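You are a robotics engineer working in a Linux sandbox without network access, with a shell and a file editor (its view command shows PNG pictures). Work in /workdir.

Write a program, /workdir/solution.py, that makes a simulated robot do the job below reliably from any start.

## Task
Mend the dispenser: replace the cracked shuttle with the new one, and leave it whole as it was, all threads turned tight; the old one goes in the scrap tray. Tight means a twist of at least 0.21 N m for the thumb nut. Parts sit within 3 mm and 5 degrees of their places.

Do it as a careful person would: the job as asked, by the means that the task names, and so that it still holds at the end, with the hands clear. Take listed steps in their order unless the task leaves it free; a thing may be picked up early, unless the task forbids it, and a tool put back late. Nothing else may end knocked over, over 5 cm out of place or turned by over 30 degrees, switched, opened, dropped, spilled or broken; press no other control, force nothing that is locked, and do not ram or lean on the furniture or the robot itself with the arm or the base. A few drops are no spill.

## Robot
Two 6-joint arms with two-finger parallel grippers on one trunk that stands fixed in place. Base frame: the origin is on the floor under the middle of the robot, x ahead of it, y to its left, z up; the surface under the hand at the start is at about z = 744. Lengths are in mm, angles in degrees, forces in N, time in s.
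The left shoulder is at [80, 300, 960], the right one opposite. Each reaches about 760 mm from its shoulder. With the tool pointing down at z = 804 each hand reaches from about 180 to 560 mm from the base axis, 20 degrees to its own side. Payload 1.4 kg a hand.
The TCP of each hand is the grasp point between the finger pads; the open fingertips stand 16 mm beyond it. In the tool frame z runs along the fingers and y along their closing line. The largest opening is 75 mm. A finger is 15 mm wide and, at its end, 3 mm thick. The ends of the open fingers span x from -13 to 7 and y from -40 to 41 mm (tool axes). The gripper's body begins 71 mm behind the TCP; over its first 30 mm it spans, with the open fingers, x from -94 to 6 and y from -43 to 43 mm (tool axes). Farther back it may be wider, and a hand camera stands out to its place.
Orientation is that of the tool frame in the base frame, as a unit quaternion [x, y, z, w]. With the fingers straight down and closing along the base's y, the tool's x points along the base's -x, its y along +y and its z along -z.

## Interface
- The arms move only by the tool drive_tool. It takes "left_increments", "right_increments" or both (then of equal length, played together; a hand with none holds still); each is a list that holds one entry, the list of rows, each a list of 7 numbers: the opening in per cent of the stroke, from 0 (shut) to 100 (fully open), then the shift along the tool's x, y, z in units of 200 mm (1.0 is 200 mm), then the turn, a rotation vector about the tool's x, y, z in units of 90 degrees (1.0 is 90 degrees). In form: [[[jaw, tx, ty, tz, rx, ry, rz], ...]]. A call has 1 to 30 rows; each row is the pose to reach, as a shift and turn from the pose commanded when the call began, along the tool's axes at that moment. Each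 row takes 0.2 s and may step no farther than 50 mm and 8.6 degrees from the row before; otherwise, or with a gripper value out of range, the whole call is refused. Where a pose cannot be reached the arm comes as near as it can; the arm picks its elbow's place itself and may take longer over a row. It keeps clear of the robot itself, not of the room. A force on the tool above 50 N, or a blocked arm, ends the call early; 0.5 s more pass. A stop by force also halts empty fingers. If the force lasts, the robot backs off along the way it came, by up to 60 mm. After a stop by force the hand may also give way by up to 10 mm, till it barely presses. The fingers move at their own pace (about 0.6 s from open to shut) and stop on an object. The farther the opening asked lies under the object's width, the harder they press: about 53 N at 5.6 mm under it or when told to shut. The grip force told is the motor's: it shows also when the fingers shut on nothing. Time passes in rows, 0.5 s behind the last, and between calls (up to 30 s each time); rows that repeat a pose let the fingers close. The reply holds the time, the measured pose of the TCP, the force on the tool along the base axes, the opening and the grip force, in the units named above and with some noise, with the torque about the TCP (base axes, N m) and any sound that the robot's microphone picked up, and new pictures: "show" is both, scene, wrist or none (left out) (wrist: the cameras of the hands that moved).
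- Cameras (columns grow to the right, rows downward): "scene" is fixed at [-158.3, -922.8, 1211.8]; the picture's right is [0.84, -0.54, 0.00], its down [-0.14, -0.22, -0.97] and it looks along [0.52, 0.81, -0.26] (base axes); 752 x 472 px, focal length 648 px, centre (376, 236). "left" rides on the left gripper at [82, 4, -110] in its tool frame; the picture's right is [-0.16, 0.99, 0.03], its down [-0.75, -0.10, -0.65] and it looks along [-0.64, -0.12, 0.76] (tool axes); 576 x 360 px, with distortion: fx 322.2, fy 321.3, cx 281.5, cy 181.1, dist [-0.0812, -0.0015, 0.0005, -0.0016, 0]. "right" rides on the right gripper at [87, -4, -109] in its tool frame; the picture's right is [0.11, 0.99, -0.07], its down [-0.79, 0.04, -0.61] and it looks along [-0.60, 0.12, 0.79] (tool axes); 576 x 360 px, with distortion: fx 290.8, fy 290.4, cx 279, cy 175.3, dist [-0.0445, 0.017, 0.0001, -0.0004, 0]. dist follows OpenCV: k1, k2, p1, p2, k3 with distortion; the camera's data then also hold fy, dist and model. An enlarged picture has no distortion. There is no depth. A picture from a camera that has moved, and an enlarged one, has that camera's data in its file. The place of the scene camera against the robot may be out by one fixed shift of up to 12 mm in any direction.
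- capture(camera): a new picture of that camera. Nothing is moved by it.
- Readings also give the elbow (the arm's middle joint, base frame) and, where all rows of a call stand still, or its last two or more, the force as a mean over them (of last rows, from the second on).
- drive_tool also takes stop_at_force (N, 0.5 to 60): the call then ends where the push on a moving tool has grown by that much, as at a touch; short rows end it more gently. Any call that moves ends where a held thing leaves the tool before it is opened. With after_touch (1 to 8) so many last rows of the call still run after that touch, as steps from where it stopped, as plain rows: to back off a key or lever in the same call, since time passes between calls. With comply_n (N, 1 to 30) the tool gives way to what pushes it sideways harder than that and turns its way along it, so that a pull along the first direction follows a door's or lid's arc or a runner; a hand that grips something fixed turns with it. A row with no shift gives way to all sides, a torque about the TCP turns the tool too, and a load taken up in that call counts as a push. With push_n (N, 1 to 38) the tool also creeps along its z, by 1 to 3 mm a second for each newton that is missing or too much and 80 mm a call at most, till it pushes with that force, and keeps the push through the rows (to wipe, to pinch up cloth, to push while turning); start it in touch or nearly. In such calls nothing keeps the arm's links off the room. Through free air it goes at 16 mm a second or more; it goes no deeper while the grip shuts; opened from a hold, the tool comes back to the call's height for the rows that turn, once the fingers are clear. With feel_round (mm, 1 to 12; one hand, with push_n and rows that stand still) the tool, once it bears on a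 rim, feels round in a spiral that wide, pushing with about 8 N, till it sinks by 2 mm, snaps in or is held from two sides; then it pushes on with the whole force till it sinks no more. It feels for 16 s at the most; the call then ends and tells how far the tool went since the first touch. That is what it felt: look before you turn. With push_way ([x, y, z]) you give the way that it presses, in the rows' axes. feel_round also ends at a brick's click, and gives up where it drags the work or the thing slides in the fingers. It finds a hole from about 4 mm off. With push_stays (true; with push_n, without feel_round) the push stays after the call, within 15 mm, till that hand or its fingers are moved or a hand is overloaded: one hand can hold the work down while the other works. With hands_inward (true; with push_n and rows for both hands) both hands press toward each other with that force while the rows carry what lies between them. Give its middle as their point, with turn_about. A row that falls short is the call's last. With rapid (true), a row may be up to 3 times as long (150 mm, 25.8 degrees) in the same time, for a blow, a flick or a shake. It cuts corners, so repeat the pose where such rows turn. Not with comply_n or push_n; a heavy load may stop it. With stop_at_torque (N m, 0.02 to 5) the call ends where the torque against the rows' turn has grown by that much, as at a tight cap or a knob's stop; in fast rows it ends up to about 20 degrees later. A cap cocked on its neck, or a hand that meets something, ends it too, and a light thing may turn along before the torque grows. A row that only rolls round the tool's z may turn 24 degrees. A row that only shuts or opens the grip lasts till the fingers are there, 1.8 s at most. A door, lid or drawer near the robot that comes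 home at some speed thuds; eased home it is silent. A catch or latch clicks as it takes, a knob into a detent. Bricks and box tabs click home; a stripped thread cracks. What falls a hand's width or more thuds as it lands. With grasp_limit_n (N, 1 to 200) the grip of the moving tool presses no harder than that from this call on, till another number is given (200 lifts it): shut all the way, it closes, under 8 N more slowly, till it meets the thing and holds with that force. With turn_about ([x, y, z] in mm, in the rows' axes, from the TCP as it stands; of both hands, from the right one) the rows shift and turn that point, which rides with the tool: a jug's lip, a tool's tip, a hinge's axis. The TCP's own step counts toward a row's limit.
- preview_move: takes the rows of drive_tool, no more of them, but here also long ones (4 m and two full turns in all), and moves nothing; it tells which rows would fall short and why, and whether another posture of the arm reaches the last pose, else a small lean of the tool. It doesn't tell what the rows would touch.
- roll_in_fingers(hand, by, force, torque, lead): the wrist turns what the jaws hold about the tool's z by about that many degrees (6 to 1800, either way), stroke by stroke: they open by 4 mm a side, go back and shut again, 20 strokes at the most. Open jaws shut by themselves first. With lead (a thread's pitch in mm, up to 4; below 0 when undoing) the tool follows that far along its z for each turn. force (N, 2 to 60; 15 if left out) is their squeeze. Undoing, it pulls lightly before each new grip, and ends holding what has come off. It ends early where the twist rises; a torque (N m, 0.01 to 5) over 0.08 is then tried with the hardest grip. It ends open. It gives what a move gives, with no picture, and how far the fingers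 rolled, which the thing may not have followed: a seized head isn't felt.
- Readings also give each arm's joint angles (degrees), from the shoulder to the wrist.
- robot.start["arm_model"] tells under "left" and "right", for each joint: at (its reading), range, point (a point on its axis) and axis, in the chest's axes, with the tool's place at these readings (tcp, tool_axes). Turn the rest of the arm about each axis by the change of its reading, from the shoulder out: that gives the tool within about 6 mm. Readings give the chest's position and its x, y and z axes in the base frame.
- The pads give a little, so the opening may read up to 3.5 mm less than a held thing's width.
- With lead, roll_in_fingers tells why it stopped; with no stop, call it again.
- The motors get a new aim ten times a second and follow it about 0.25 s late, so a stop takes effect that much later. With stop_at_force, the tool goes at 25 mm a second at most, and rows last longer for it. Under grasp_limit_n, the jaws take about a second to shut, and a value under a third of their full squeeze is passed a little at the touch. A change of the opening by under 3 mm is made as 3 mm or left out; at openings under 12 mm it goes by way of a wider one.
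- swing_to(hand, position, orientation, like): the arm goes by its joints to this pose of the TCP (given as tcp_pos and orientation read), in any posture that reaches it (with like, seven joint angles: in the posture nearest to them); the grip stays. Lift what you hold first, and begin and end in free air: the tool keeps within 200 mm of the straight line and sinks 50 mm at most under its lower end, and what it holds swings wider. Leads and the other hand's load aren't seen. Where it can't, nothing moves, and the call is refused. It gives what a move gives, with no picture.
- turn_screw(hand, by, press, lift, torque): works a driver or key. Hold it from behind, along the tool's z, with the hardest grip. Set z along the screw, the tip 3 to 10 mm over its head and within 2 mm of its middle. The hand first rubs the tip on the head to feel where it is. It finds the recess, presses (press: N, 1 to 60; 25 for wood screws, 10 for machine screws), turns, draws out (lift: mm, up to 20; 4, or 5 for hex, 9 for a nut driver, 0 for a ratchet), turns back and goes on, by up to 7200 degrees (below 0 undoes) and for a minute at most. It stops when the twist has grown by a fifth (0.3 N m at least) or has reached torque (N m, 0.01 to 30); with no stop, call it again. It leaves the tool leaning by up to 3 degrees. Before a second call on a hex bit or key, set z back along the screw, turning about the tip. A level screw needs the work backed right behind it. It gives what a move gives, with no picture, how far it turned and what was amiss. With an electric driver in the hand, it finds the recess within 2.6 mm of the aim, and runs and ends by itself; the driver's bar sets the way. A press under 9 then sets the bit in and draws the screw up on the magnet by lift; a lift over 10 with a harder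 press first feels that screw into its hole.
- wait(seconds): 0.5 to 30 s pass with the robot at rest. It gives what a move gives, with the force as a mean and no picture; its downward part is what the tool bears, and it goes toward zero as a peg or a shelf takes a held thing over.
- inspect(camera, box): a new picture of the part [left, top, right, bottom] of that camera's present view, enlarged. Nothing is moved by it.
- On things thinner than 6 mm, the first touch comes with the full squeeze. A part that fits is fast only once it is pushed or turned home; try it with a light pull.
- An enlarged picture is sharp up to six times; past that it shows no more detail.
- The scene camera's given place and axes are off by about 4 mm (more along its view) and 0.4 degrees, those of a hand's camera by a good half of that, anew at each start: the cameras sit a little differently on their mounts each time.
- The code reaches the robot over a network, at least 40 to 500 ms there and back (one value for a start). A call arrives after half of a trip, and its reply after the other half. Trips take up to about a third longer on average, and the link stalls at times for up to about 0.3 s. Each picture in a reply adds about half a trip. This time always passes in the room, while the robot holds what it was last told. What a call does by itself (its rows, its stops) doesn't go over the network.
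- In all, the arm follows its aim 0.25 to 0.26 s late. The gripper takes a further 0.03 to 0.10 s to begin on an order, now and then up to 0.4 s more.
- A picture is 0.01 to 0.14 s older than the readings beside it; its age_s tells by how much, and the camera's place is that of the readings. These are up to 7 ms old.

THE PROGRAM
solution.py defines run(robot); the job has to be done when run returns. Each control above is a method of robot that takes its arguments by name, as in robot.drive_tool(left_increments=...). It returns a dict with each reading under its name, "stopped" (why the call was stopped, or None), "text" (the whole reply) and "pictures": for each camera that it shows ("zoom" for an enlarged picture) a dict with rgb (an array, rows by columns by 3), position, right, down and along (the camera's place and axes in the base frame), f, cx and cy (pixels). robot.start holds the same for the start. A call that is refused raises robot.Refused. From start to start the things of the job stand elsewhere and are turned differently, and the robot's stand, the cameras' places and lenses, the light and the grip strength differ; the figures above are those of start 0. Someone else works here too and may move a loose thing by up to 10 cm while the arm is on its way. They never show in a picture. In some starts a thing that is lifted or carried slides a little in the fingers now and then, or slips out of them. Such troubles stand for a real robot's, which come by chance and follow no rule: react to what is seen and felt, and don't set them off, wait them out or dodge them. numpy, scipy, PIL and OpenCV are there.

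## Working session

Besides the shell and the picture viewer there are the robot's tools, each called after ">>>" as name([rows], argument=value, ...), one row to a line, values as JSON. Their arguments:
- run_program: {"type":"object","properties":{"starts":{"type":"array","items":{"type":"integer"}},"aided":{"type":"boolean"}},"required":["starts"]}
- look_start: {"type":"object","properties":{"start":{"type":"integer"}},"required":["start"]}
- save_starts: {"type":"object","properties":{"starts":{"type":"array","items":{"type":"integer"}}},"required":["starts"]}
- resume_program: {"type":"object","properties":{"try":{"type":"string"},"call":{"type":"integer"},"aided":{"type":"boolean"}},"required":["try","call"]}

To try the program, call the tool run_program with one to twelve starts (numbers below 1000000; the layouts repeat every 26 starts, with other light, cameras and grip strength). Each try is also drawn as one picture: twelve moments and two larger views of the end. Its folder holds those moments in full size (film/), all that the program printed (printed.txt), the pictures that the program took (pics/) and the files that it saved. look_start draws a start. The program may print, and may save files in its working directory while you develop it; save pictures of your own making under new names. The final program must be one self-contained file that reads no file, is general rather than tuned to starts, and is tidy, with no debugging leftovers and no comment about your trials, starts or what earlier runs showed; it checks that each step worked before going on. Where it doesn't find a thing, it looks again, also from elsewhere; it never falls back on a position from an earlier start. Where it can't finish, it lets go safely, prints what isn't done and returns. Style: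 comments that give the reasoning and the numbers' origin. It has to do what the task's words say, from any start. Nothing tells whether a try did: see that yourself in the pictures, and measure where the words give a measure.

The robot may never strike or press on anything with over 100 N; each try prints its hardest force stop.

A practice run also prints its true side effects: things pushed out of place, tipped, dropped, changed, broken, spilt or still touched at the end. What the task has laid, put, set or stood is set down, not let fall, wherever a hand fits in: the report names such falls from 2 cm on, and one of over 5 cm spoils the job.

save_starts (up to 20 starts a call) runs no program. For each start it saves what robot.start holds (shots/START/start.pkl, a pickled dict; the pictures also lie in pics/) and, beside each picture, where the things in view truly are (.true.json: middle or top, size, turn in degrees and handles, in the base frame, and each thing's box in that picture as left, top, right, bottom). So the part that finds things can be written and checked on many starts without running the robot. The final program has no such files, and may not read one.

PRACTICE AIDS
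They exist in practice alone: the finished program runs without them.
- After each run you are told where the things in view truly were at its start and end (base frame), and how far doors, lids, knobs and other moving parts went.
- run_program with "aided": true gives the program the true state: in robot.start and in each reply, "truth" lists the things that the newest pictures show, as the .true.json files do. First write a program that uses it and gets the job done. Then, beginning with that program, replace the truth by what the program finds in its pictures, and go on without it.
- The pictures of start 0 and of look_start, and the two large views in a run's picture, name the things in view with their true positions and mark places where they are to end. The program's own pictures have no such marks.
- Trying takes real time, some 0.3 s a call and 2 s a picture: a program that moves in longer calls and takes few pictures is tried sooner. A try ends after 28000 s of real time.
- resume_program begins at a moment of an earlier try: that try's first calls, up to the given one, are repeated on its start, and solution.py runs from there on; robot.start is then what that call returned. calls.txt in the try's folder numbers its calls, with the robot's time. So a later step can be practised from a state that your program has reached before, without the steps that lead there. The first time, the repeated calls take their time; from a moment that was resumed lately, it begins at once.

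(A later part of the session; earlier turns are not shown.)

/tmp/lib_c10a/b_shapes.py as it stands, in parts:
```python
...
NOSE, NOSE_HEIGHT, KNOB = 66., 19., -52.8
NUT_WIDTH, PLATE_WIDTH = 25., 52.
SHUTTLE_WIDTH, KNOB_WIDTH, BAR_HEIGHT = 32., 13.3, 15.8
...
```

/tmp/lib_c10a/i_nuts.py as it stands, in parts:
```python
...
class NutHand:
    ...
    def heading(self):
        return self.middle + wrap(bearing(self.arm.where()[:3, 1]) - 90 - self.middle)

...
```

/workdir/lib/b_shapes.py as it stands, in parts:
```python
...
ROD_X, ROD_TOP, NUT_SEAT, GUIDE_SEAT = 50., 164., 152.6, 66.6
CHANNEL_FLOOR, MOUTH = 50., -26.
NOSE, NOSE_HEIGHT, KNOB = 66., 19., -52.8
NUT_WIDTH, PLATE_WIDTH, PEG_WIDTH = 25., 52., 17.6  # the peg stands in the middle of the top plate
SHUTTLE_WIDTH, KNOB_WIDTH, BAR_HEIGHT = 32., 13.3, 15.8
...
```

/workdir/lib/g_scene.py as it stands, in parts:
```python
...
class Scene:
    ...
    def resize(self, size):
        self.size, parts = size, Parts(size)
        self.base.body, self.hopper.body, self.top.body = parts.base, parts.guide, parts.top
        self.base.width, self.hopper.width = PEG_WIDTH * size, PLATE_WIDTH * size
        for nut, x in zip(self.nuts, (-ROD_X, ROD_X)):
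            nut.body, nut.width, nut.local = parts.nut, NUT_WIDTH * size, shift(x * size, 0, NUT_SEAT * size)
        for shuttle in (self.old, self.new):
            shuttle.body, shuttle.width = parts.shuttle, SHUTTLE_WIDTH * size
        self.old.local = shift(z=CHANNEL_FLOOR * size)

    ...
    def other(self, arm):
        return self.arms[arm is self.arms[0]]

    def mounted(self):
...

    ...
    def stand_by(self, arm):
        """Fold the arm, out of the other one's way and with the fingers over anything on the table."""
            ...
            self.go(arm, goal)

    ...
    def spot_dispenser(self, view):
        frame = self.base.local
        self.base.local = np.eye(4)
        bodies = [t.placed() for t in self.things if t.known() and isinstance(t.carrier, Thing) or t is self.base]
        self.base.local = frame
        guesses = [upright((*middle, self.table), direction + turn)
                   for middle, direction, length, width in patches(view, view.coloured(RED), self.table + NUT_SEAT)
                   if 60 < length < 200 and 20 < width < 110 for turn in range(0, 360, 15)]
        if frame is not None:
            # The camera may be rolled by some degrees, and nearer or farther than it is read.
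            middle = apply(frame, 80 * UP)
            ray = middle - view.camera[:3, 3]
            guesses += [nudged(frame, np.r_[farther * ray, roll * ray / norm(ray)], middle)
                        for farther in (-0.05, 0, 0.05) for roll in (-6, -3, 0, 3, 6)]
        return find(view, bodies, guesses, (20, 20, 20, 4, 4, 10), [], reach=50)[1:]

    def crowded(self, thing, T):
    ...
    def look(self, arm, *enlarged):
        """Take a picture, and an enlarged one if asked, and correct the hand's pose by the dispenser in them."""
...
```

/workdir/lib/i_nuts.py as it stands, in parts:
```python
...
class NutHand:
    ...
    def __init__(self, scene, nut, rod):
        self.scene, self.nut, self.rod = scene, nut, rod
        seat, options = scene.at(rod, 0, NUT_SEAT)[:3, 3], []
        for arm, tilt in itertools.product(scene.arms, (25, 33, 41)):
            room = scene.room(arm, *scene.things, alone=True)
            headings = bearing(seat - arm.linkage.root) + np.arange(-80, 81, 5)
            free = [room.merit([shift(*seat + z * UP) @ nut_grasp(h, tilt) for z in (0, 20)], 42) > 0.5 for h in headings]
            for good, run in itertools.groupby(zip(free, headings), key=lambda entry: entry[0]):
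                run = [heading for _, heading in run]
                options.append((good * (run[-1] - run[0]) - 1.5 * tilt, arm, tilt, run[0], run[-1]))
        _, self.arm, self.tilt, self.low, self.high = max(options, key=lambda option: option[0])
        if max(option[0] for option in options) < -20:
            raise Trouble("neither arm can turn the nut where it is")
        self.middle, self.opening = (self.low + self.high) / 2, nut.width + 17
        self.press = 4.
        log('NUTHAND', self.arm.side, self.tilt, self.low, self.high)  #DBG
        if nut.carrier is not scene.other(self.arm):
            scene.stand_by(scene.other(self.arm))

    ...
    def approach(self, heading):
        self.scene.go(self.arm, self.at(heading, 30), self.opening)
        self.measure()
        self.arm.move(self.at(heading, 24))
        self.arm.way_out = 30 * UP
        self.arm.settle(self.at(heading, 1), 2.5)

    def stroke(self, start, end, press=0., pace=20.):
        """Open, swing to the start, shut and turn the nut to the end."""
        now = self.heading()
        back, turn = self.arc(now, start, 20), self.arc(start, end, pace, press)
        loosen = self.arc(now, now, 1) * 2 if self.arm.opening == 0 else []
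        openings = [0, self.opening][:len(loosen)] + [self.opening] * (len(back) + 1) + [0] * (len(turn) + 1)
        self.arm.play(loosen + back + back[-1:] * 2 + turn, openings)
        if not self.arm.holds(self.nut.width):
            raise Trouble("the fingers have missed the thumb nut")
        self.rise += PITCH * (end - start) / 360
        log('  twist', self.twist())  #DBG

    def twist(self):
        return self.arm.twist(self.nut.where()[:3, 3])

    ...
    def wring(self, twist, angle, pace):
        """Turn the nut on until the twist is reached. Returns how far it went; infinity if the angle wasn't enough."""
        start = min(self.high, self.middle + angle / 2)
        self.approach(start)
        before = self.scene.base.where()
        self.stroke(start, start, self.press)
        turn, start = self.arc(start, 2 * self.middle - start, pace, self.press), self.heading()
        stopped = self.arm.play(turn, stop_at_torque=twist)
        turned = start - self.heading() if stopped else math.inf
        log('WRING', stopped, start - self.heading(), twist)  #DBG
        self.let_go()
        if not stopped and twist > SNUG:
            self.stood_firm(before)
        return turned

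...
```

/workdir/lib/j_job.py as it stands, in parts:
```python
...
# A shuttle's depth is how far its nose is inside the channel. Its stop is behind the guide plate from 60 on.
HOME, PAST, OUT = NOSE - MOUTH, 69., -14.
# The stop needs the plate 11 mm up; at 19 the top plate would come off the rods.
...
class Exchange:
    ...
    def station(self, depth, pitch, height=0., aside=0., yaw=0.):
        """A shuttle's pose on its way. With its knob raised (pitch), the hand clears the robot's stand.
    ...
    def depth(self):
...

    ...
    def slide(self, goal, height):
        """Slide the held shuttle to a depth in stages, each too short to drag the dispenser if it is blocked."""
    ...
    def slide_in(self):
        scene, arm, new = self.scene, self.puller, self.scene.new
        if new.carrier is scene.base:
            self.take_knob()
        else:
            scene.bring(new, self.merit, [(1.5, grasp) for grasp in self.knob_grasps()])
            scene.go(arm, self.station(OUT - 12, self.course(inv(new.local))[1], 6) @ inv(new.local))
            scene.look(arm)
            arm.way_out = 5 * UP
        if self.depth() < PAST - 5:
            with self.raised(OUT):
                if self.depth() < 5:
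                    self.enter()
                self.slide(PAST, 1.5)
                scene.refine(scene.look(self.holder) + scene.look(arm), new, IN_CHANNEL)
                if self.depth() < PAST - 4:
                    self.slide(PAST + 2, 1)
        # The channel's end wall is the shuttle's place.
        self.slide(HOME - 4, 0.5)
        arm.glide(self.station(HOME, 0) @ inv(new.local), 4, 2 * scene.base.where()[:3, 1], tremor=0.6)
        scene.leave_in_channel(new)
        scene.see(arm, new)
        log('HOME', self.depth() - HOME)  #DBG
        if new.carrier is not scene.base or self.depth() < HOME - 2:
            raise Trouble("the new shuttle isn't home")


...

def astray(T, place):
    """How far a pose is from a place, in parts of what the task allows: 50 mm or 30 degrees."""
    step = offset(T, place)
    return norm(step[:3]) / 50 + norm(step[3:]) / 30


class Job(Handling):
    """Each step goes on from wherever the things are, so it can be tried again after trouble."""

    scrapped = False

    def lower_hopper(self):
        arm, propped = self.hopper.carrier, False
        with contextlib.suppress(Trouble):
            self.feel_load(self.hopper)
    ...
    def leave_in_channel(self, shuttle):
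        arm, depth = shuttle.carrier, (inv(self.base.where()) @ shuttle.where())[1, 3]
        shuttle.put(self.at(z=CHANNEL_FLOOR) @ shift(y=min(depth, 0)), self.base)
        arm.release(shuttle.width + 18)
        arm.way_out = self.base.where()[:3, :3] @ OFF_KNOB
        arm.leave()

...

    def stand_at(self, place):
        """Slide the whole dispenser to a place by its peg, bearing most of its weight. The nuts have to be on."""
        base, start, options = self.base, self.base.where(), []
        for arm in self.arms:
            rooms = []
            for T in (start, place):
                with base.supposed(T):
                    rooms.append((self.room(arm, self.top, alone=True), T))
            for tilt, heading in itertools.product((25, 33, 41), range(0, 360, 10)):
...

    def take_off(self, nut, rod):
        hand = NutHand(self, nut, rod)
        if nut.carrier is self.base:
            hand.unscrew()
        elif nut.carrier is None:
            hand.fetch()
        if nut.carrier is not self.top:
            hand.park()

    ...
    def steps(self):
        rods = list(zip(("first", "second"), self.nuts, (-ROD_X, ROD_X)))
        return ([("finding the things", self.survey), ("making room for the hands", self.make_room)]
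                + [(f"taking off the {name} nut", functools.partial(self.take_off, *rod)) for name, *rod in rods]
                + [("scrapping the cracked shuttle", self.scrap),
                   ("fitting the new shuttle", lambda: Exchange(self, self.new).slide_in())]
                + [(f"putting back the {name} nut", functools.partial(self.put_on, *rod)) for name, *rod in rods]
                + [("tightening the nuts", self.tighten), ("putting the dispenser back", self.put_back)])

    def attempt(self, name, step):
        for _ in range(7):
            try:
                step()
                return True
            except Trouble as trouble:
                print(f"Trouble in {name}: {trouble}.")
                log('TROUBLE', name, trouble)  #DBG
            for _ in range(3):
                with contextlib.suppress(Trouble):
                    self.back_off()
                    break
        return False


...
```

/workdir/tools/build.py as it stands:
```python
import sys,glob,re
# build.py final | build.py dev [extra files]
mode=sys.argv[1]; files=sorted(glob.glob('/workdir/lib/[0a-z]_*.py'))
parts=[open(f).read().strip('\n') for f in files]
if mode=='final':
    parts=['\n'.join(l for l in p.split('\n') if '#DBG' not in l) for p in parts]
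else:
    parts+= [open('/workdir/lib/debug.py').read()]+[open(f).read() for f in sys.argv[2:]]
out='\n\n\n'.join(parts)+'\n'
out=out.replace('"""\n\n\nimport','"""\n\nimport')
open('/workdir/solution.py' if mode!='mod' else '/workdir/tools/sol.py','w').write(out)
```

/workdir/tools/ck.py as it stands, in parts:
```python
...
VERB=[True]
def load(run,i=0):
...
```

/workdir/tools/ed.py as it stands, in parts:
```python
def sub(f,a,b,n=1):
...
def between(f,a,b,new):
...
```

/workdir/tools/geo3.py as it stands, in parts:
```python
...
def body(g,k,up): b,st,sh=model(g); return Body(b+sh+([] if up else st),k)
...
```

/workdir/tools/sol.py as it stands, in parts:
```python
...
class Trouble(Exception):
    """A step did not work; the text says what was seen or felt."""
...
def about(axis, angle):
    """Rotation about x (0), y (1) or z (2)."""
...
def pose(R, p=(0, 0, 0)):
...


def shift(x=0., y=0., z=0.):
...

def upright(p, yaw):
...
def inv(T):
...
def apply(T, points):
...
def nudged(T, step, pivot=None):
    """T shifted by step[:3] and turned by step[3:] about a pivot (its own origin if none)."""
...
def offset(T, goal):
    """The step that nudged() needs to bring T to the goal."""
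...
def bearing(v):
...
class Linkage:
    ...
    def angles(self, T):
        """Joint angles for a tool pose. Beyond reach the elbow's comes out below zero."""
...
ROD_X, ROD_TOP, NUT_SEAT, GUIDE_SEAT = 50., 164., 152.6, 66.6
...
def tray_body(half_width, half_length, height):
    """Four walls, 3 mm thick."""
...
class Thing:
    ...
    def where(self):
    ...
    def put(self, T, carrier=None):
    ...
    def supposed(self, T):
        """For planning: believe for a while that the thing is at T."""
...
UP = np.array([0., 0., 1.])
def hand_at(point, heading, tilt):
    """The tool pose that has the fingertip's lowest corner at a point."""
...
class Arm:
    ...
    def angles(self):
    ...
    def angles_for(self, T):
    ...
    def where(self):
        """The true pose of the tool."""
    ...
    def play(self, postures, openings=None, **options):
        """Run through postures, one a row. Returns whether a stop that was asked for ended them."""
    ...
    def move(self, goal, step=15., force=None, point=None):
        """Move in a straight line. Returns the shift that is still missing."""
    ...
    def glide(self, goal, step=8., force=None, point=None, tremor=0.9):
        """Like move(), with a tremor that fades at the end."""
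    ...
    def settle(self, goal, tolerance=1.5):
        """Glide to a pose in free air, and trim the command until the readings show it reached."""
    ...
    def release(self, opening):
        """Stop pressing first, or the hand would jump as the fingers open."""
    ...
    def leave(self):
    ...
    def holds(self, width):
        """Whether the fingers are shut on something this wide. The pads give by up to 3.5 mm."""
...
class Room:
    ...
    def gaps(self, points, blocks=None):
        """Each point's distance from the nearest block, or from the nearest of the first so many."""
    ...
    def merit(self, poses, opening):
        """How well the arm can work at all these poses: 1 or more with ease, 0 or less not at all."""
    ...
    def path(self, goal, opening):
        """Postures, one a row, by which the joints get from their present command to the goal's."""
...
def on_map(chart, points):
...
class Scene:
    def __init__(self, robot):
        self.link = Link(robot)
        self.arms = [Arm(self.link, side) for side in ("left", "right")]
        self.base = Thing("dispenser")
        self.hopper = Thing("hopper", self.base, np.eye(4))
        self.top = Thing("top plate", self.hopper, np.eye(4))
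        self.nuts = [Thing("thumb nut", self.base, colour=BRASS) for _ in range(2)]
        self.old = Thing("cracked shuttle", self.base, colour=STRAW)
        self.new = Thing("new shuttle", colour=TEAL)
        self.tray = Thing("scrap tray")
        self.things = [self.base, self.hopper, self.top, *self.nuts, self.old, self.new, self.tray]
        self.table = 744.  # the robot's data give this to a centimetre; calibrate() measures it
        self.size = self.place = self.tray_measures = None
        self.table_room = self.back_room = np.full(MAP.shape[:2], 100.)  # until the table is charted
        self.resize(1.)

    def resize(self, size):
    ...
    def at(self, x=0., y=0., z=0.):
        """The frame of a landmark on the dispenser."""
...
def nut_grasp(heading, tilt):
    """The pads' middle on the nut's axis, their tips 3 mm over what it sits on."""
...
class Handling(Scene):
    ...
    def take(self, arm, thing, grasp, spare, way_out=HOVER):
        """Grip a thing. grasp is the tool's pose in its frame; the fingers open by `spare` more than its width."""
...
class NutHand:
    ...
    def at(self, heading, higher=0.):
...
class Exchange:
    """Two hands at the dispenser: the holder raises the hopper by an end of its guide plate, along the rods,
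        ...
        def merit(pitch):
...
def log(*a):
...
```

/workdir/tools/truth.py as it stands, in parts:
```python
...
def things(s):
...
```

```bash
cd /workdir && cat > /tmp/a.py <<'E'
import sys,re; sys.path.insert(0,'/workdir/tools')
from ck import *
VERB[0]=False
for d in sorted(glob.glob('/workdir/runs/032*')+glob.glob('/workdir/runs/034*')):
    j=load(d+'/ck_1.pkl'); out=[]
    for nut,rod in zip(j.nuts,(-50,50)):
        seat=j.at(rod,0,NUT_SEAT)[:3,3]
        for zs,m in (((0,20),.5),((0,45),.5),((0,60),.5)):
            options=[]
            for arm,tilt in itertools.product(j.arms,(25,33,41)):
                room=j.room(arm,*j.things,alone=True); H=bearing(seat-arm.linkage.root)+np.arange(-80,81,5)
                free=[room.merit([shift(*seat+z*UP)@nut_grasp(h,tilt) for z in zs],42)>m for h in H]
                for good,run in itertools.groupby(zip(free,H),key=lambda e:e[0]):
                    run=[h for _,h in run]; options.append((good*(run[-1]-run[0])-1.5*tilt,arm,tilt,run[0],run[-1]))
            _,arm,tilt,lo,hi=max(options,key=lambda o:o[0])
            e=[min(arm.angles_for(shift(*seat+z*UP)@nut_grasp(h,tilt))[2] for h in (lo,hi)) for z in (0,30)]
            out.append(f'{arm.side[0]}{tilt} {hi-lo:3.0f} e{e[0]:3.0f}/{e[1]:3.0f}')
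        out.append('|')
    print(d[-3:],'  '.join(out))
E
python3 /tmp/a.py
```

```text
141 l25 130 e 38/ 28  l33 130 e 46/ 38  l33 120 e 50/ 43  |  l25 140 e 38/ 28  l25 120 e 45/ 36  l33 125 e 49/ 42  |
142 l25 160 e 87/ 82  l25 160 e 87/ 82  l25 160 e 87/ 82  |  l25 160 e 91/ 86  l25 160 e 91/ 86  l25 160 e 91/ 86  |
143 l25 160 e 64/ 57  l25 160 e 64/ 57  l25 160 e 64/ 57  |  l33 130 e 30/ 17  l41 130 e 39/ 30  l41 120 e 46/ 39  |
144 l25 160 e 55/ 48  l25 160 e 55/ 48  l25 150 e 57/ 51  |  l25 160 e 86/ 81  l25 160 e 86/ 81  l25 160 e 86/ 81  |
145 l25 160 e 82/ 76  l25 160 e 82/ 76  l25 160 e 82/ 76  |  l25 160 e 52/ 45  l25 150 e 55/ 48  l25 140 e 57/ 51  |
146 l25 160 e 58/ 52  l25 160 e 58/ 52  l25 160 e 58/ 52  |  l25 140 e 30/ 17  l33 135 e 39/ 30  l33 130 e 42/ 34  |
147 l25 160 e 58/ 52  l25 160 e 58/ 52  l25 150 e 61/ 54  |  l25 160 e 46/ 38  l25 150 e 49/ 41  l25 140 e 52/ 44  |
148 l33 140 e 30/ 19  l41 140 e 36/ 28  l33 120 e 42/ 34  |  l25 160 e 61/ 55  l25 160 e 61/ 55  l25 160 e 61/ 55  |
149 l25 150 e 37/ 27  l25 135 e 42/ 33  l33 135 e 48/ 40  |  l33 130 e 30/ 17  l41 130 e 39/ 30  l41 120 e 46/ 39  |
150 l25 140 e 36/ 26  l33 140 e 42/ 34  l33 130 e 47/ 40  |  l33 125 e 30/ 18  l41 125 e 40/ 32  l41 120 e 44/ 37  |
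151 l25 160 e 67/ 61  l25 160 e 67/ 61  l25 160 e 67/ 61  |  l25 160 e 41/ 31  l25 140 e 47/ 39  l25 130 e 50/ 42  |
152 l25 140 e 37/ 27  l33 135 e 45/ 37  l33 130 e 48/ 40  |  l25 130 e 32/ 20  l33 130 e 40/ 31  l33 120 e 45/ 38  |
154 l33 130 e 30/ 19  l41 130 e 39/ 31  l33 110 e 42/ 34  |  l25 160 e 36/ 26  l25 140 e 43/ 35  l25 130 e 46/ 39  |
155 l25 160 e 43/ 34  l25 150 e 46/ 38  l25 140 e 49/ 42  |  l25 160 e 45/ 38  l25 150 e 48/ 41  l25 140 e 51/ 44  |
156 l25 160 e 57/ 51  l25 160 e 57/ 51  l25 150 e 60/ 53  |  l33 130 e 31/ 19  l41 130 e 40/ 32  l41 120 e 47/ 40  |
157 l25 160 e 48/ 41  l25 160 e 48/ 41  l25 150 e 51/ 44  |  l25 160 e 37/ 28  l25 140 e 44/ 36  l25 130 e 47/ 40  |
158 l33 110 e 30/ 18  l41 110 e 43/ 36  l41 110 e 43/ 36  |  l33 140 e 33/ 23  l33 130 e 39/ 31  l33 120 e 44/ 37  |
160 l25 160 e 69/ 64  l25 160 e 69/ 64  l25 160 e 69/ 64  |  l25 160 e 50/ 43  l25 150 e 53/ 46  l25 140 e 56/ 49  |
166 l25 150 e 35/ 24  l25 130 e 42/ 33  l33 140 e 45/ 37  |  l25 150 e 31/ 19  l25 130 e 39/ 30  l33 130 e 47/ 39  |
179 l25 160 e 61/ 55  l25 160 e 61/ 55  l25 155 e 62/ 56  |  l25 160 e 56/ 49  l25 155 e 57/ 51  l25 145 e 60/ 54  |
185 l25 160 e 42/ 33  l25 140 e 48/ 41  l25 130 e 51/ 44  |  l41 140 e 29/ 18  l41 130 e 39/ 30  l41 120 e 46/ 39  |
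191 l25 160 e 83/ 77  l25 160 e 83/ 77  l25 160 e 83/ 77  |  l25 160 e 50/ 42  l25 150 e 52/ 45  l25 140 e 55/ 48  |
194 l25 160 e 81/ 76  l25 160 e 81/ 76  l25 160 e 81/ 76  |  l25 160 e 97/ 92  l25 160 e 97/ 92  l25 160 e 97/ 92  |
197 l25 160 e 83/ 77  l25 160 e 83/ 77  l25 160 e 83/ 77  |  l25 160 e 50/ 43  l25 150 e 53/ 46  l25 130 e 58/ 52  |
```

```bash
cd /workdir && sed -n 100,145p runs/034_start191/log.txt | cut -c1-170; ls runs/034_start191 | grep lost; echo; sed -n 425,445p runs/034_start155/log.txt | cut -c1-170
```

```text
    EXCHANGE 0.74 left -1 56 0
    EXCHANGE -1.95 left -1 66 0
    EXCHANGE -1.99 left -1 66 0
    EXCHANGE 0.89 left -1 61 0
    STAND 0.87 left [  0.   0.   0.   0.   0. -15.]
    path 4 1.0 [ 29.25 289.04  30.87 413.38] 0.74 0
    #41 drive L 14r rapid=True t89.9 p[458.5,260.7,947.7] F[7.9,-1.4,2.1] M[0.04,0.1,0.09] w31.3 g0.1 
    #42 cap left
    look left 0.9 res [-0.69  0.05 -0.27  0.06  0.14  0.16] moved [0.95 0.16]
    #43 drive L 1r rapid=True t91.2 p[458.5,260.7,943.0] F[0.2,-0.6,1.0] M[0.03,0.05,0.07] w31.3 g0.1 
    #44 drive L 7r rapid=True t93.2 p[459.2,260.6,921.1] F[1.4,0.2,0.4] M[0.01,0.08,0.01] w31.3 g0.3 
      glide miss [-0.04  0.21 -0.58  0.03 -0.05  0.04]
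    #45 cap left
    look left 0.75 res [ 0.56  0.83 -0.53  0.01  0.21  0.38] moved [0.91 0.38]
    #46 drive L 6r rapid=True t95.3 p[457.8,260.4,916.5] F[-0.9,0.0,-0.4] M[0.01,0.0,0.04] w31.3 g0.0 
      glide miss [ 0.19 -0.38  1.23 -0.09 -0.02  0.01]
    #47 drive L 1r rapid=True t96.3 p[457.8,259.9,916.5] F[0.38,0.33,-0.07] M[-0.14,-0.05,0.02] w16.3 g51.3 
    #48 drive L 11r rapid=True t99.2 p[458.8,260.0,918.6] F[1.2,0.0,-8.8] M[0.02,0.0,0.06] w16.3 g50.7 
    #49 drive L 7r rapid=True t101.3 p[459.1,260.5,919.2] F[1.1,-0.2,-9.2] M[0.02,0.13,0.25] w16.3 g51.0 
      glide miss [-1.8   0.8  -2.19  0.39  0.61 -1.3 ]
    LAG [-1.8   0.8  -2.19]
    #50 drive L 6r rapid=True t103.2 p[458.9,261.0,919.3] F[-0.3,-0.6,-10.7] M[0.07,-0.03,0.18] w16.3 g51.0 
      glide miss [-3.4   1.11 -2.24  0.52  0.7  -0.81]
    #51 drive L 11r rapid=True t106.0 p[458.2,261.5,917.5] F[3.1,0.6,2.3] M[0.06,0.17,-0.04] w16.3 g51.1 
    #52 drive L 2r rapid=True t107.3 p[458.1,261.4,917.4] F[0.4,0.5,0.7] M[0.03,-0.03,-0.01] w31.3 g0.1 
    #53 drive L 2r rapid=True t108.3 p[456.9,261.7,941.9] F[-1.0,0.4,-1.9] M[0.03,-0.06,0.0] w31.3 g0.1 
    #54 cap left
    look lost 0.38
    TROUBLE making room for the hands the dispenser isn't seen where it was
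    EXCHANGE 0.91 left -1 61 0
    CHECKPOINT 1 call 54 real 238.09
    STEP 2 taking off the first nut
    NUTHAND left 25 -82.05 77.95
    path 2 0.95 [ 16.81 410.34  19.22 354.85] 0.1 0
    #55 drive L 2r rapid=True t111.2 p[413.8,276.0,948.2] F[1.5,-1.1,0.9] M[0.03,-0.06,0.06] w41.4 g0.0 
    #56 cap left
    look left 0.79 res [-0.24  0.05 -0.65 -0.03 -0.14  0.  ] moved [ 1.45 13.75]
    TROUBLE taking off the first nut the dispenser has moved
    NUTHAND left 25 -83.96 76.04
    path 2 1.0 [ 16.7  354.85  19.22 354.28] 0.02 0
    #57 drive L 1r rapid=True t113.9 p[410.8,266.8,948.1] F[1.2,0.0,0.4] M[-0.01,-0.06,-0.02] w41.4 g0.1 
    #58 cap left
    look left 0.77 res [-0.88  1.88  0.24 -0.07 -0.07  0.29] moved [2.14 0.29]
    refine thumb nut 0.86 [-0.13  0.03  0.51 -0.15 -0.54  0.  ]
    RISE 0.51
    #59 drive L 1r rapid=True t115.1 p[409.6,263.9,943.7] F[-0.1,0.7,0.8] M[0.03,0.06,0.03] w41.4 g0.0 
o0054_lost.jpg

    #182 cap right
    look right 0.91 res [ 0.57 -3.8  -0.22 -0.66  0.27 -0.17] moved [3.84 0.17]
    refine cracked shuttle 0.92 [-0.13 -0.19 -0.99  0.07 -0.51  0.32]
    #183 drive R 30r rapid=True t483.8 p[482.5,119.2,828.8] F[0.1,0.5,-1.8] M[-0.06,0.0,-0.03] w50.6 g60.1 
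    #184 drive R 30r rapid=True t490.6 p[482.6,118.2,819.2] F[-2.0,-0.1,0.7] M[0.11,-0.08,-0.03] w50.6 g60.2 
    LOWERED -1.33
    #185 drive R 2r rapid=True t492.1 p[482.4,118.4,819.2] F[-0.1,-0.4,0.2] M[0.03,-0.01,-0.01] w65.6 g0.1 
    #186 drive R 4r rapid=True t493.8 p[465.9,77.7,835.5] F[3.2,2.6,-1.8] M[0.0,0.0,-0.03] w65.6 g0.1 
    path 2 1.0 [ 15.23 457.8   38.46 468.95] 1.33 0
    #187 drive R 22r rapid=True t499.1 p[248.0,-393.7,1017.8] F[3.6,0.6,-0.1] M[-0.02,-0.04,-0.04] w65.6 g0.0 
    PLAN 0.49 left tilt 47.44 [  0.87 -58.26  22.99] None
    #188 drive L 1r rapid=True t508.6 p[334.7,207.4,803.4] F[1.1,0.6,0.4] M[0.04,0.0,-0.07] w31.4 g60.0 
    TROUBLE scrapping the cracked shuttle the left arm can't reach [ 413. -220.  817.]
    path 5 0.93 [ 12.62  22.95  28.46 233.94] 0.64 56
    #189 drive L 12r rapid=True t516.3 p[379.1,230.9,800.4] F[-3.4,4.0,1.7] M[-0.11,0.04,-0.03] w31.4 g60.1 
    #190 drive L 6r rapid=True t518.4 p[380.2,231.0,791.8] F[-0.7,0.4,-0.7] M[-0.01,0.0,-0.01] w31.4 g59.9 
      glide miss [ 0.56  2.01  1.96  0.47 -0.42 -0.  ]
    #191 drive L 6r rapid=True t520.5 p[379.4,233.2,791.7] F[-1.5,0.9,0.0] M[-0.07,0.01,0.01] w31.4 g59.9 
      glide miss [ 1.41 -0.16  2.04  0.21 -0.4  -0.11]
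    #192 drive L 7r rapid=True t522.8 p[380.9,233.1,783.7] F[3.0,-3.2,-1.8] M[-0.02,0.0,0.04] w31.4 g59.7 
      glide miss [-0.01 -0.12  0.74  0.26 -0.19 -0.19]
```

```bash
cd /workdir && grep -H "STAND\|STOOD\|LAG" runs/03[34]*/log.txt | cut -c6-140; grep -h "EXCHANGE" runs/034_start191/log.txt | sed -n '1p;$p'
```

```text
033_start153/log.txt:    STAND 0.87 left [-44.68  40.48   0.     0.     0.    15.42]
033_start153/log.txt:    STOOD [7.43 0.13 0.   0.   0.   0.11]
033_start153/log.txt:    STAND 0.87 left [ 52.11 -40.36   0.     0.     0.   -15.31]
033_start153/log.txt:    STOOD [ 8.64 -0.74  0.    0.    0.   -0.09]
033_start159/log.txt:    STAND 0.86 left [ -0.32  14.82   0.     0.     0.   -27.18]
033_start159/log.txt:    STOOD [ 3.03 -3.29  0.    0.    0.   -0.78]
033_start159/log.txt:    STAND 0.87 left [  3.35 -18.11   0.     0.     0.    26.4 ]
033_start159/log.txt:    STOOD [3.49 3.49 0.   0.   0.   0.45]
033_start163/log.txt:    STAND 0.87 left [-46.61 -34.08   0.     0.     0.   -39.77]
033_start163/log.txt:    STOOD [-2.43 -2.83  0.    0.    0.   -1.3 ]
033_start163/log.txt:    STAND 0.87 left [44.17 31.25  0.    0.    0.   38.47]
033_start163/log.txt:    STOOD [6.33 6.33 0.   0.   0.   1.58]
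033_start165/log.txt:    STAND 0.87 left [-45.07 -12.58   0.     0.     0.   -37.06]
033_start165/log.txt:    STOOD [ 1.86 -2.41  0.    0.    0.    1.49]
033_start165/log.txt:    STAND 0.87 left [46.93 10.17  0.    0.    0.   38.55]
033_start165/log.txt:    STOOD [3.19 5.62 0.   0.   0.   3.62]
033_start168/log.txt:    STAND 0.87 left [20.84  6.62  0.    0.    0.   40.62]
033_start168/log.txt:    STOOD [3.69 2.28 0.   0.   0.   0.19]
033_start168/log.txt:    STAND 0.87 left [-17.15  -4.35   0.     0.     0.   -40.43]
033_start168/log.txt:    STOOD [ 3.81 -2.21  0.    0.    0.   -0.1 ]
033_start171/log.txt:    STAND 0.87 left [ 20.12 -35.38   0.     0.     0.    18.07]
033_start171/log.txt:    STOOD [ 4.96 -2.25  0.    0.    0.    0.12]
033_start171/log.txt:    STAND 0.87 left [-15.17  33.14   0.     0.     0.   -17.95]
033_start171/log.txt:    STOOD [5.57 1.81 0.   0.   0.   3.23]
034_start179/log.txt:    STAND 0.87 left [20.  0.  0.  0.  0.  0.]
034_start179/log.txt:    LAG [11.51  1.12 -4.35]
034_start179/log.txt:    STOOD [20.2  -0.81  0.    0.    0.    1.39]
034_start191/log.txt:    STAND 0.87 left [  0.   0.   0.   0.   0. -15.]
034_start191/log.txt:    LAG [-1.8   0.8  -2.19]
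034_start194/log.txt:    STAND 0.87 left [  0.   0.   0.   0.   0. -30.]
034_start194/log.txt:    LAG [-3.42  1.79 -1.82]
034_start194/log.txt:    STOOD [-0.99  0.74  0.    0.    0.   -0.35]
034_start194/log.txt:    STAND 0.87 left [ 4.04  0.56  0.    0.    0.   28.97]
034_start194/log.txt:    LAG [-2.37  0.15 -1.61]
034_start194/log.txt:    STOOD [-1.21  0.71  0.    0.    0.    0.41]
034_start197/log.txt:    STAND 0.87 left [ 0.  0.  0.  0.  0. 15.]
034_start197/log.txt:    LAG [-5.24 -0.09 -0.95]
034_start197/log.txt:    STOOD [-2.77 -2.54  0.    0.    0.    1.82]
    EXCHANGE 0.3 left -1 61 0
    EXCHANGE 0.53 left -1 56 0
```

```bash
cd /workdir && cat > /tmp/a.py <<'E'
import sys,re; sys.path.insert(0,'/workdir/tools')
from ck import *
VERB[0]=False
seen={}
for p in sorted(glob.glob('/workdir/runs/*/ck_0.pkl')):
    seen[int(p.split('start')[1].split('/')[0])]=p
ref=load('034_start191',0)
for n in sorted(seen,key=lambda n:(n%26,n)):
    try: j=load(seen[n])
    except Exception as e: print(n,'x'); continue
    ref.table=j.table; ref.resize(j.size); ref.base.put(j.base.where()); ref.new.local=j.new.local; ref.tray.local=j.tray.local; ref.tray.body=tray_body(*j.tray_measures) if getattr(j,'tray_measures',None) is not None else ref.tray.body
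    for a,b in zip(ref.arms,j.arms): a.offsets=b.offsets; a.residue=np.zeros(6); a.mount=b.mount
    S=ref.base.where()
    def ease(T):
        with ref.base.supposed(T), contextlib.suppress(Trouble):
            return Exchange(ref, ref.old).ease
        return -1
    e=ease(S)
    print(n%26,n,S[:2,3].round(),round(bearing(S[:3,0])),f'{e:.2f}', *([f'{t}:{ease(nudged(S,np.r_[0,0,0,0,0,t])):.2f}' for t in (-60,-45,-30,-15,15,30,45,60)] if e<0.56 else []))
E
time python3 /tmp/a.py
```

```text
0 0 [526. 224.] -46 1.00
0 130 [527. 224.] -46 1.00
0 156 [526. 226.] -45 1.00
1 1 [508. 166.] -95 0.94
1 105 [509. 162.] -95 1.00
1 131 [508. 165.] -95 1.00
1 157 [507. 162.] -95 1.00
2 2 [551. 124.] -129 0.96
2 106 [552. 121.] -130 0.97
2 132 [550. 121.] -130 0.96
2 158 [553. 123.] -130 0.96
3 3 [547. 195.] -71 1.00
3 107 [547. 195.] -72 1.00
3 133 [548. 191.] -72 1.00
3 159 [546. 194.] -71 1.00
3 185 [547. 192.] -72 1.00
4 4 [472. 194.] -76 0.61
4 108 [473. 192.] -76 0.61
4 134 [472. 193.] -76 0.60
4 160 [472. 193.] -76 0.60
5 5 [478. 242.] -144 0.96
5 109 [479. 243.] -144 0.96
5 135 [478. 243.] -144 0.95
6 6 [537. 105.] -63 0.94
6 110 [538. 104.] -63 1.00
6 136 [540. 105.] -63 1.00
7 7 [533. 147.] -91 1.00
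7 111 [532. 146.] -91 1.00
7 137 [532. 146.] -91 1.00
7 163 [533. 145.] -91 1.00
8 8 [457. 194.] -61 0.77
8 112 [457. 194.] -61 0.67
8 138 [458. 193.] -61 0.63
9 9 [461. 268.] -3 0.56 -60:0.59 -45:1.00 -30:1.00 -15:0.87 15:-1.00 30:-1.00 45:-1.00 60:-1.00
9 113 [462. 271.] -3 0.34 -60:0.70 -45:1.00 -30:1.00 -15:0.89 15:-1.00 30:-1.00 45:-1.00 60:-1.00
9 139 [463. 273.] -3 0.27 -60:0.67 -45:1.00 -30:1.00 -15:0.89 15:-1.00 30:-1.00 45:-1.00 60:-1.00
9 165 [463. 271.] -3 0.36 -60:0.74 -45:1.00 -30:1.00 -15:0.88 15:-1.00 30:-1.00 45:-1.00 60:-1.00
9 191 [462. 273.] -3 0.30 -60:0.82 -45:1.00 -30:1.00 -15:0.89 15:-1.00 30:-1.00 45:-1.00 60:-1.00
10 10 [502. 101.] -111 1.00
10 114 [501. 104.] -111 1.00
10 140 [502. 102.] -111 1.00
10 166 [501. 104.] -111 1.00
11 11 [527. 175.] -111 1.00
11 115 [529. 179.] -110 1.00
11 141 [530. 180.] -110 1.00
12 12 [398. 297.] -100 -1.00 -60:0.43 -45:0.99 -30:0.99 -15:0.33 15:-1.00 30:-1.00 45:0.30 60:0.99
12 116 [398. 295.] -100 -1.00 -60:0.57 -45:0.99 -30:0.99 -15:0.33 15:-1.00 30:-1.00 45:0.32 60:0.99
12 142 [395. 297.] -100 -1.00 -60:0.42 -45:0.98 -30:0.98 -15:0.26 15:-1.00 30:-1.00 45:0.36 60:0.98
12 168 [395. 298.] -100 -1.00 -60:0.24 -45:0.98 -30:0.98 -15:0.36 15:-1.00 30:-1.00 45:0.35 60:0.98
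12 194 [397. 295.] -100 -1.00 -60:0.17 -45:0.98 -30:0.98 -15:0.36 15:-1.00 30:-1.00 45:0.36 60:0.98
13 13 [464.  64.] -34 1.00
13 117 [462.  68.] -34 1.00
13 143 [462.  68.] -34 1.00
14 14 [448. 239.] -173 0.77
14 118 [446. 238.] -173 0.76
14 144 [445. 242.] -173 0.76
15 15 [422. 114.] -55 0.43 -60:0.39 -45:0.26 -30:0.27 -15:0.39 15:0.81 30:0.81 45:0.72 60:0.75
15 119 [421. 114.] -54 0.39 -60:0.39 -45:0.28 -30:-1.00 -15:0.39 15:0.82 30:0.82 45:0.90 60:0.77
15 145 [422. 116.] -54 0.44 -60:0.39 -45:0.25 -30:0.28 -15:0.39 15:0.82 30:0.82 45:0.80 60:0.58
15 171 [422. 115.] -54 0.44 -60:0.39 -45:0.32 -30:0.28 -15:0.39 15:0.82 30:0.81 45:1.00 60:1.00
15 197 [421. 115.] -54 0.39 -60:0.39 -45:0.28 -30:0.18 -15:0.32 15:0.82 30:0.79 45:0.64 60:0.56
16 16 [520. 209.] -59 1.00
16 120 [519. 213.] -59 1.00
16 146 [519. 215.] -59 1.00
17 17 [435.  76.] -105 0.70
17 121 [436.  76.] -106 0.68
17 147 [436.  75.] -106 0.71
18 18 [531. 228.] -165 0.96
18 122 [531. 229.] -164 0.97
18 148 [530. 227.] -165 0.96
19 19 [537. 142.] -86 1.00
19 123 [536. 141.] -86 1.00
19 149 [537. 142.] -86 1.00
20 20 [542. 119.] -93 0.88
20 124 [541. 120.] -93 0.88
20 150 [543. 119.] -93 0.88
21 125 [484. 224.] -62 1.00
21 151 [482. 224.] -62 1.00
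22 22 [523. 128.] -102 1.00
22 126 [522. 130.] -102 0.88
22 152 [522. 129.] -102 0.88
23 127 [482. 225.] -90 0.40 -60:0.98 -45:0.98 -30:0.98 -15:0.64 15:0.29 30:0.98 45:0.98 60:0.98
23 153 [483. 224.] -91 0.40 -60:0.98 -45:0.98 -30:0.98 -15:0.52 15:0.24 30:0.98 45:0.98 60:0.98
23 179 [483. 222.] -91 0.40 -60:0.98 -45:0.98 -30:0.98 -15:0.69 15:0.27 30:0.98 45:0.98 60:0.98
24 128 [524. 110.] -136 0.89
24 154 [525. 110.] -137 0.89
25 25 [502. 148.] -112 1.00
25 129 [500. 151.] -112 1.00
25 155 [500. 152.] -112 1.00
real	0m44.714s
user	0m37.000s
sys	0m1.093s
```

```bash
cd /workdir && cp -r lib /tmp/lib_c11a && cat > /tmp/e.py <<'E'
import sys; sys.path.insert(0,'/workdir/tools')
from ed import *
between('j_job.py','def astray(T, place):','class Job(Handling):','')
between('j_job.py','    def stand_at(self, place):','    def take_off(self, nut, rod):','''    def turn_dispenser(self, angle):
        """Turn it on the spot by the sides of its top plate. The nuts have to be on."""
        base, options = self.base, []
        ends = base.where(), base.where() @ pose(about(2, angle))
        for arm, way, tilt in itertools.product(self.arms, (1, -1), (25, 33, 41)):
            grasp, merit = hand_at((-8 * way, 0, (NUT_SEAT - 8) * self.size), 90 - 90 * way, tilt), 1.
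            for T in ends:
                with base.supposed(T):
                    room = self.room(arm, self.top, alone=True)
                merit = min(merit, room.merit([shift(z=z) @ T @ grasp for z in (0, 40)], base.width + 14))
            # Of equal grasps, that is best which loads the wrist in the arm's own plane.
            options.append((merit - (tilt + abs(arm.angles_for(ends[0] @ grasp)[4])) / 200, arm, grasp))
        merit, arm, grasp = max(options, key=lambda option: option[0])
        log('STAND', merit, arm.side, angle)  #DBG
        if merit < 0:
            raise Trouble("neither arm can turn the dispenser")
        self.stand_by(self.other(arm))
        self.take(arm, base, grasp, 14, 32 * UP)
        relief = 8 * UP  # about half its weight, so that it slides easily
        try:
            arm.move(arm.where(), 5, relief)
            arm.glide(ends[1] @ inv(base.local), 5, relief)
            arm.move(shift(z=(ends[1] - base.where())[2, 3]) @ arm.where(), 5)
        finally:
            middle = apply(base.where(), NUT_SEAT * self.size * UP)
            base.put(upright((*middle[:2], self.table), bearing(base.where()[:3, 0])))
            arm.release(base.width + 14)
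        arm.leave()
        self.look(arm)
        log('STOOD', offset(base.where(), ends[1]))  #DBG
        if abs(offset(base.where(), ends[1])[5]) > 8:
            raise Trouble("the dispenser hasn't turned with the hand")

    def make_room(self):
        """If the hands can hardly both get at the dispenser as it stands, turn it, and no farther than need be."""
        start, room = self.base.where(), self.room(self.arms[0], self.base, *self.mounted(), alone=True)

        def spare(angle):
            """It is to leave room for fingers round other things."""
            dots = apply(start @ pose(about(2, angle)), self.base.body.dots)
            return min(room.gaps(dots).min() - 30, on_map(self.back_room, dots).min() - 15)

        def ease(angle):
            with self.base.supposed(start @ pose(about(2, angle))), contextlib.suppress(Trouble):
                return Exchange(self, self.old).ease
            return -math.inf

        best, least = (-1., None), min(spare(0) - 1, 0)
        for angle in sorted(range(-90, 91, 15), key=abs):
            cost = 0.3 * (angle != 0) + abs(angle) / 170
            if 0.85 - cost > best[0] and min(map(spare, np.linspace(0, angle, 7))) > least:
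                best = max(best, (min(ease(angle), 0.85) - cost, angle), key=lambda option: option[0])
        if best[1] is None:
            raise Trouble("the two hands can't both get at the dispenser, however it is turned")
        if best[1]:
            self.turn_dispenser(best[1])

    def turn_back(self):
        angle = offset(self.base.where(), self.place)[5]
        if abs(angle) > 10:
            self.turn_dispenser(angle)

''')
sub('j_job.py','''[("tightening the nuts", self.tighten), ("putting the dispenser back", self.put_back)])''','''[("turning the dispenser back", self.turn_back), ("tightening the nuts", self.tighten)])''')
sub('j_job.py','for _ in range(7):\n            try:\n                step()','for _ in range(10):\n            try:\n                step()')
sub('b_shapes.py','NUT_WIDTH, PLATE_WIDTH, PEG_WIDTH = 25., 52., 17.6  # the peg stands in the middle of the top plate','NUT_WIDTH, PLATE_WIDTH = 25., 52.')
sub('g_scene.py','self.base.width, self.hopper.width = PEG_WIDTH * size, PLATE_WIDTH * size','self.base.width = self.hopper.width = PLATE_WIDTH * size')
sub('g_scene.py','''                        for farther in (-0.05, 0, 0.05) for roll in (-6, -3, 0, 3, 6)]
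''','''                        for farther in (-0.05, 0, 0.05) for roll in (-6, -3, 0, 3, 6)]
            guesses += [frame @ pose(about(2, turn)) for turn in range(-35, 36, 10)]
''')
# home
sub('b_shapes.py','CHANNEL_FLOOR, MOUTH = 50., -26.','CHANNEL_FLOOR, MOUTH, CHANNEL_END = 50., -26., 67.7')
sub('j_job.py','HOME, PAST, OUT = NOSE - MOUTH, 69., -14.','HOME, PAST, OUT = CHANNEL_END - MOUTH, 69., -14.')
sub('g_scene.py','self.old.local = shift(z=CHANNEL_FLOOR * size)','self.old.local = shift(0, (CHANNEL_END - NOSE) * size, CHANNEL_FLOOR * size)')
sub('j_job.py','shift(y=min(depth, 0)), self.base)','shift(y=min(depth, CHANNEL_END - NOSE)), self.base)')
sub('j_job.py','''        # The channel's end wall is the shuttle's place.
        self.slide(HOME - 4, 0.5)
        arm.glide(self.station(HOME, 0) @ inv(new.local), 4, 2 * scene.base.where()[:3, 1], tremor=0.6)''','''        # The channel's end wall is the shuttle's place. The push against it stays under the 7 N that move the dispenser.
        self.slide(HOME - 5, 0.5)
        arm.glide(self.station(HOME + 1.5, 0) @ inv(new.local), 4, 2 * scene.base.where()[:3, 1], tremor=0.6)''')
sub('j_job.py','self.depth() < HOME - 2:','self.depth() < HOME - 1.6:')
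# nuts
sub('i_nuts.py','nut_grasp(h, tilt) for z in (0, 20)], 42)','nut_grasp(h, tilt) for z in (0, 40)], 42)')
sub('i_nuts.py','''        self.arm.settle(self.at(heading, 1), 2.5)
''','''        self.arm.settle(self.at(heading, 1), 2.5)
        if self.arm.angles()[2] < 50:  # with the elbow this straight, the hand's error changes even on so short a way
            self.scene.look(self.arm)
            self.arm.glide(self.at(heading), tremor=0.7)
''')
sub('i_nuts.py','''        self.arm.play(loosen + back + back[-1:] * 2 + turn, openings)
        if not self.arm.holds(self.nut.width):
            raise Trouble("the fingers have missed the thumb nut")
''','''        self.arm.play(loosen + back + back[-1:] * 2 + turn, openings)
        self.feel()
''')
sub('i_nuts.py','''    def twist(self):
''','''    def feel(self):
        if not self.arm.holds(self.nut.width):
            raise Trouble("the fingers have missed the thumb nut")

    def twist(self):
''')
sub('i_nuts.py','''        turned = start - self.heading() if stopped else math.inf
''','''        self.feel()
        turned = start - self.heading() if stopped else math.inf
''')
E
python3 /tmp/e.py; cat tools/ed.py; grep -n "class Job" -B6 lib/j_job.py; cat /tmp/cfg.py /tmp/cfg2.py; cat src/dropper.py; cat src/dev.py
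```

```text
def sub(f,a,b,n=1):
    f='/workdir/lib/'+f; s=open(f).read(); assert s.count(a)==n,(f,a,s.count(a)); open(f,'w').write(s.replace(a,b))
def between(f,a,b,new):
    f='/workdir/lib/'+f; s=open(f).read(); assert s.count(a)==1,(f,a,s.count(a)); i=s.index(a); j=s.index(b,i+1) if b else len(s); open(f,'w').write(s[:i]+new+s[j:])
251-
252-
253-# ---------------------------------------------------------------------------
254-# The job
255-# ---------------------------------------------------------------------------
256-
257:class Job(Handling):
CFG['only']=None
CFG['only']=[0,1,2,3,4]
CFG['drops']={'cracked shuttle':(80,600,1),'new shuttle':(40,550,2)}
# practice harness only: lets a carried thing go at random, to exercise the recovery
_play, _init, _D = Arm.play, Job.__init__, {}
def _new_init(self, robot):
    _init(self, robot); _D['job'] = self
    _D['rng'] = rng = np.random.default_rng(int(abs(sum(robot.start['left_tcp_pos']) * 10)))
    _D['left'] = {k: list(rng.uniform(*v[:2], v[2])) for k, v in CFG['drops'].items()}
def _new_play(self, postures, openings=None, **options):
    job = _D['job']; load = next((t for t in job.things if t.carrier is self), None)
    left = load and _D['left'].get(load.name)
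    if left and openings is None and self.opening == 0:
        p = self.commanded[:3, 3]
        for k, q in enumerate(postures):
            n = self.linkage.tool(q)[:3, 3]; left[0] -= norm(n - p) * (0.3 if self.way_out is not None else 1); p = n
            if left[0] < 0:
                left.pop(0)
                _play(self, postures[:k + 1] + [q] * 4, [0] * k + [load.width + 8] * 4 + [0])
                log('DROP', load.name, (inv(job.base.where()) @ load.where())[:3, 3], 'room', on_map(job.table_room, load.where()[:3, 3]))
                truly(job.link, 'dispenser base', load.name.replace('new ', ''))
                raise Trouble('test drop')
    return _play(self, postures, openings, **options)
Arm.play, Job.__init__ = _new_play, _new_init
import os
CFG = dict(only=None, ck=None)
def run(robot):
    try:
        job = restore(robot, CFG['ck']) if CFG['ck'] else Job(robot)
        steps = list(enumerate(job.steps())); first = getattr(job, 'done', 0)
        for i, (name, step) in steps[first:]:
            if CFG['only'] is not None and i not in CFG['only']: continue
            log('STEP', i, name)
            if not job.attempt(name, step):
                job.give_up(); print('Not done', name); return
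            job.done = i + 1; checkpoint(job, str(i)); job.kept = None
        job.fold(); print('Done; size', round(job.size, 3), 'real', round(time.time() - _T0))
    except Exception:
        log(traceback.format_exc()); print('crash', traceback.format_exc()[-400:])
    finally: dump()
```

```bash
cd /workdir && python3 tools/build.py mod && timeout 500 python3 tools/mock.py 9 12 15 23 2>&1 | tail -30 | cut -c1-200; python3 tools/build.py dev src/dev.py /tmp/cfg.py
```

```text
9 ok sim 480s calls 168 pics 51 cpu 11 slack 6 X0.75l-1/56/0 Nl25/160 Nl25/150 X0.75l-1/56/0 P1.00r48 L1.3/0.9 X0.75l-1/56/0 P0.41r48 L0.7/1.0 yaw10
12 ok sim 525s calls 192 pics 57 cpu 20 slack 2 S-30 Nl25/160 Nl25/160 X1.00r1/66/0 P0.83l48 L7.1/1.0 X1.00r1/66/0 P0.66l12r L0.6/1.0 P0.83l45 L2.1/1.0 yaw-10
15 ok sim 468s calls 165 pics 51 cpu 7 slack 8 X0.39l-1/66/0 X0.39l-1/66/0 X0.66l-1/56/0 X0.39l-1/66/0 P0.84r48 L1.9/1.0 X0.39l-1/66/0 P0.52r45 L1.2/1.0 yaw10
23 ok sim 510s calls 179 pics 54 cpu 14 slack 7 X0.40r1/66/0 X0.65r1/66/0 X0.47l-1/66/0 X0.40r1/66/0 P1.00l48 L1.6/1.0 X0.40r1/66/0 P0.46r12r L0.6/1.0 P0.58l42 L0.9/1.0 yaw-10
```

```bash
cd /workdir && python3 - <<'E'
import sys; sys.path.insert(0,'/workdir/tools')
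from ed import *
sub('j_job.py','cost = 0.3 * (angle != 0) + abs(angle) / 170','cost = 0.2 * (angle != 0) + abs(angle) / 200')
E
python3 tools/build.py mod; python3 tools/build.py dev src/dev.py /tmp/cfg.py; python3 -c "print([n%26 for n in (217,220,223,205,184,174,176,180,161,162,164,167)])"
```

```text
[9, 12, 15, 23, 2, 18, 20, 24, 5, 6, 8, 11]
```

>>> run_program(starts=[217,220,223,205,184,174,176,180,161,162,164,167], aided=true)

```text
start 217: the simulator could not run this start; take another

start 220: the simulator could not run this start; take another

start 223: the simulator could not run this start; take another

start 205: the simulator could not run this start; take another

start 184: the simulator could not run this start; take another

start 174: the simulator could not run this start; take another

start 176: the simulator could not run this start; take another

start 180: the simulator could not run this start; take another

start 161: the simulator could not run this start; take another

start 162: the simulator could not run this start; take another

start 164: the simulator could not run this start; take another

start 167: the simulator could not run this start; take another
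```

```bash
cd /workdir && python3 -c "
import importlib.util,sys
s=importlib.util.spec_from_file_location('s','/workdir/solution.py'); m=importlib.util.module_from_spec(s); s.loader.exec_module(m); print('ok',m.run)"; ls runs | tail -4; df -h /workdir /tmp | cat; du -sh runs; free -m; ps aux --sort=-%mem | head -5 | cut -c1-160
```

```text
ok <function run at 0x7fd43c43ec00>
034_start185
034_start191
034_start194
034_start197
Filesystem      Size  Used Avail Use% Mounted on
/dev/vda        252G   12G   70G  14% /
/dev/vda        252G   12G   70G  14% /
9.6G	runs
               total        used        free      shared  buff/cache   available
Mem:            3983         413        2851          13         968        3570
Swap:              0           0           0
USER       PID %CPU %MEM    VSZ   RSS TTY      STAT START   TIME COMMAND
root         1  0.3  0.3  70408 15016 ?        S<Ll 00:56   3:57 /process_api --firecracker-init --addr 0.0.0.0:2024 --max-ws-buffer-size 32768 --block-local-co
agent    15051  0.0  0.1   7112  4196 ?        R    19:59   0:00 ps aux --sort=-%mem
agent      453  0.0  0.0   6388  3884 ?        Ss   00:56   0:00 bash /dev/fd/3
```

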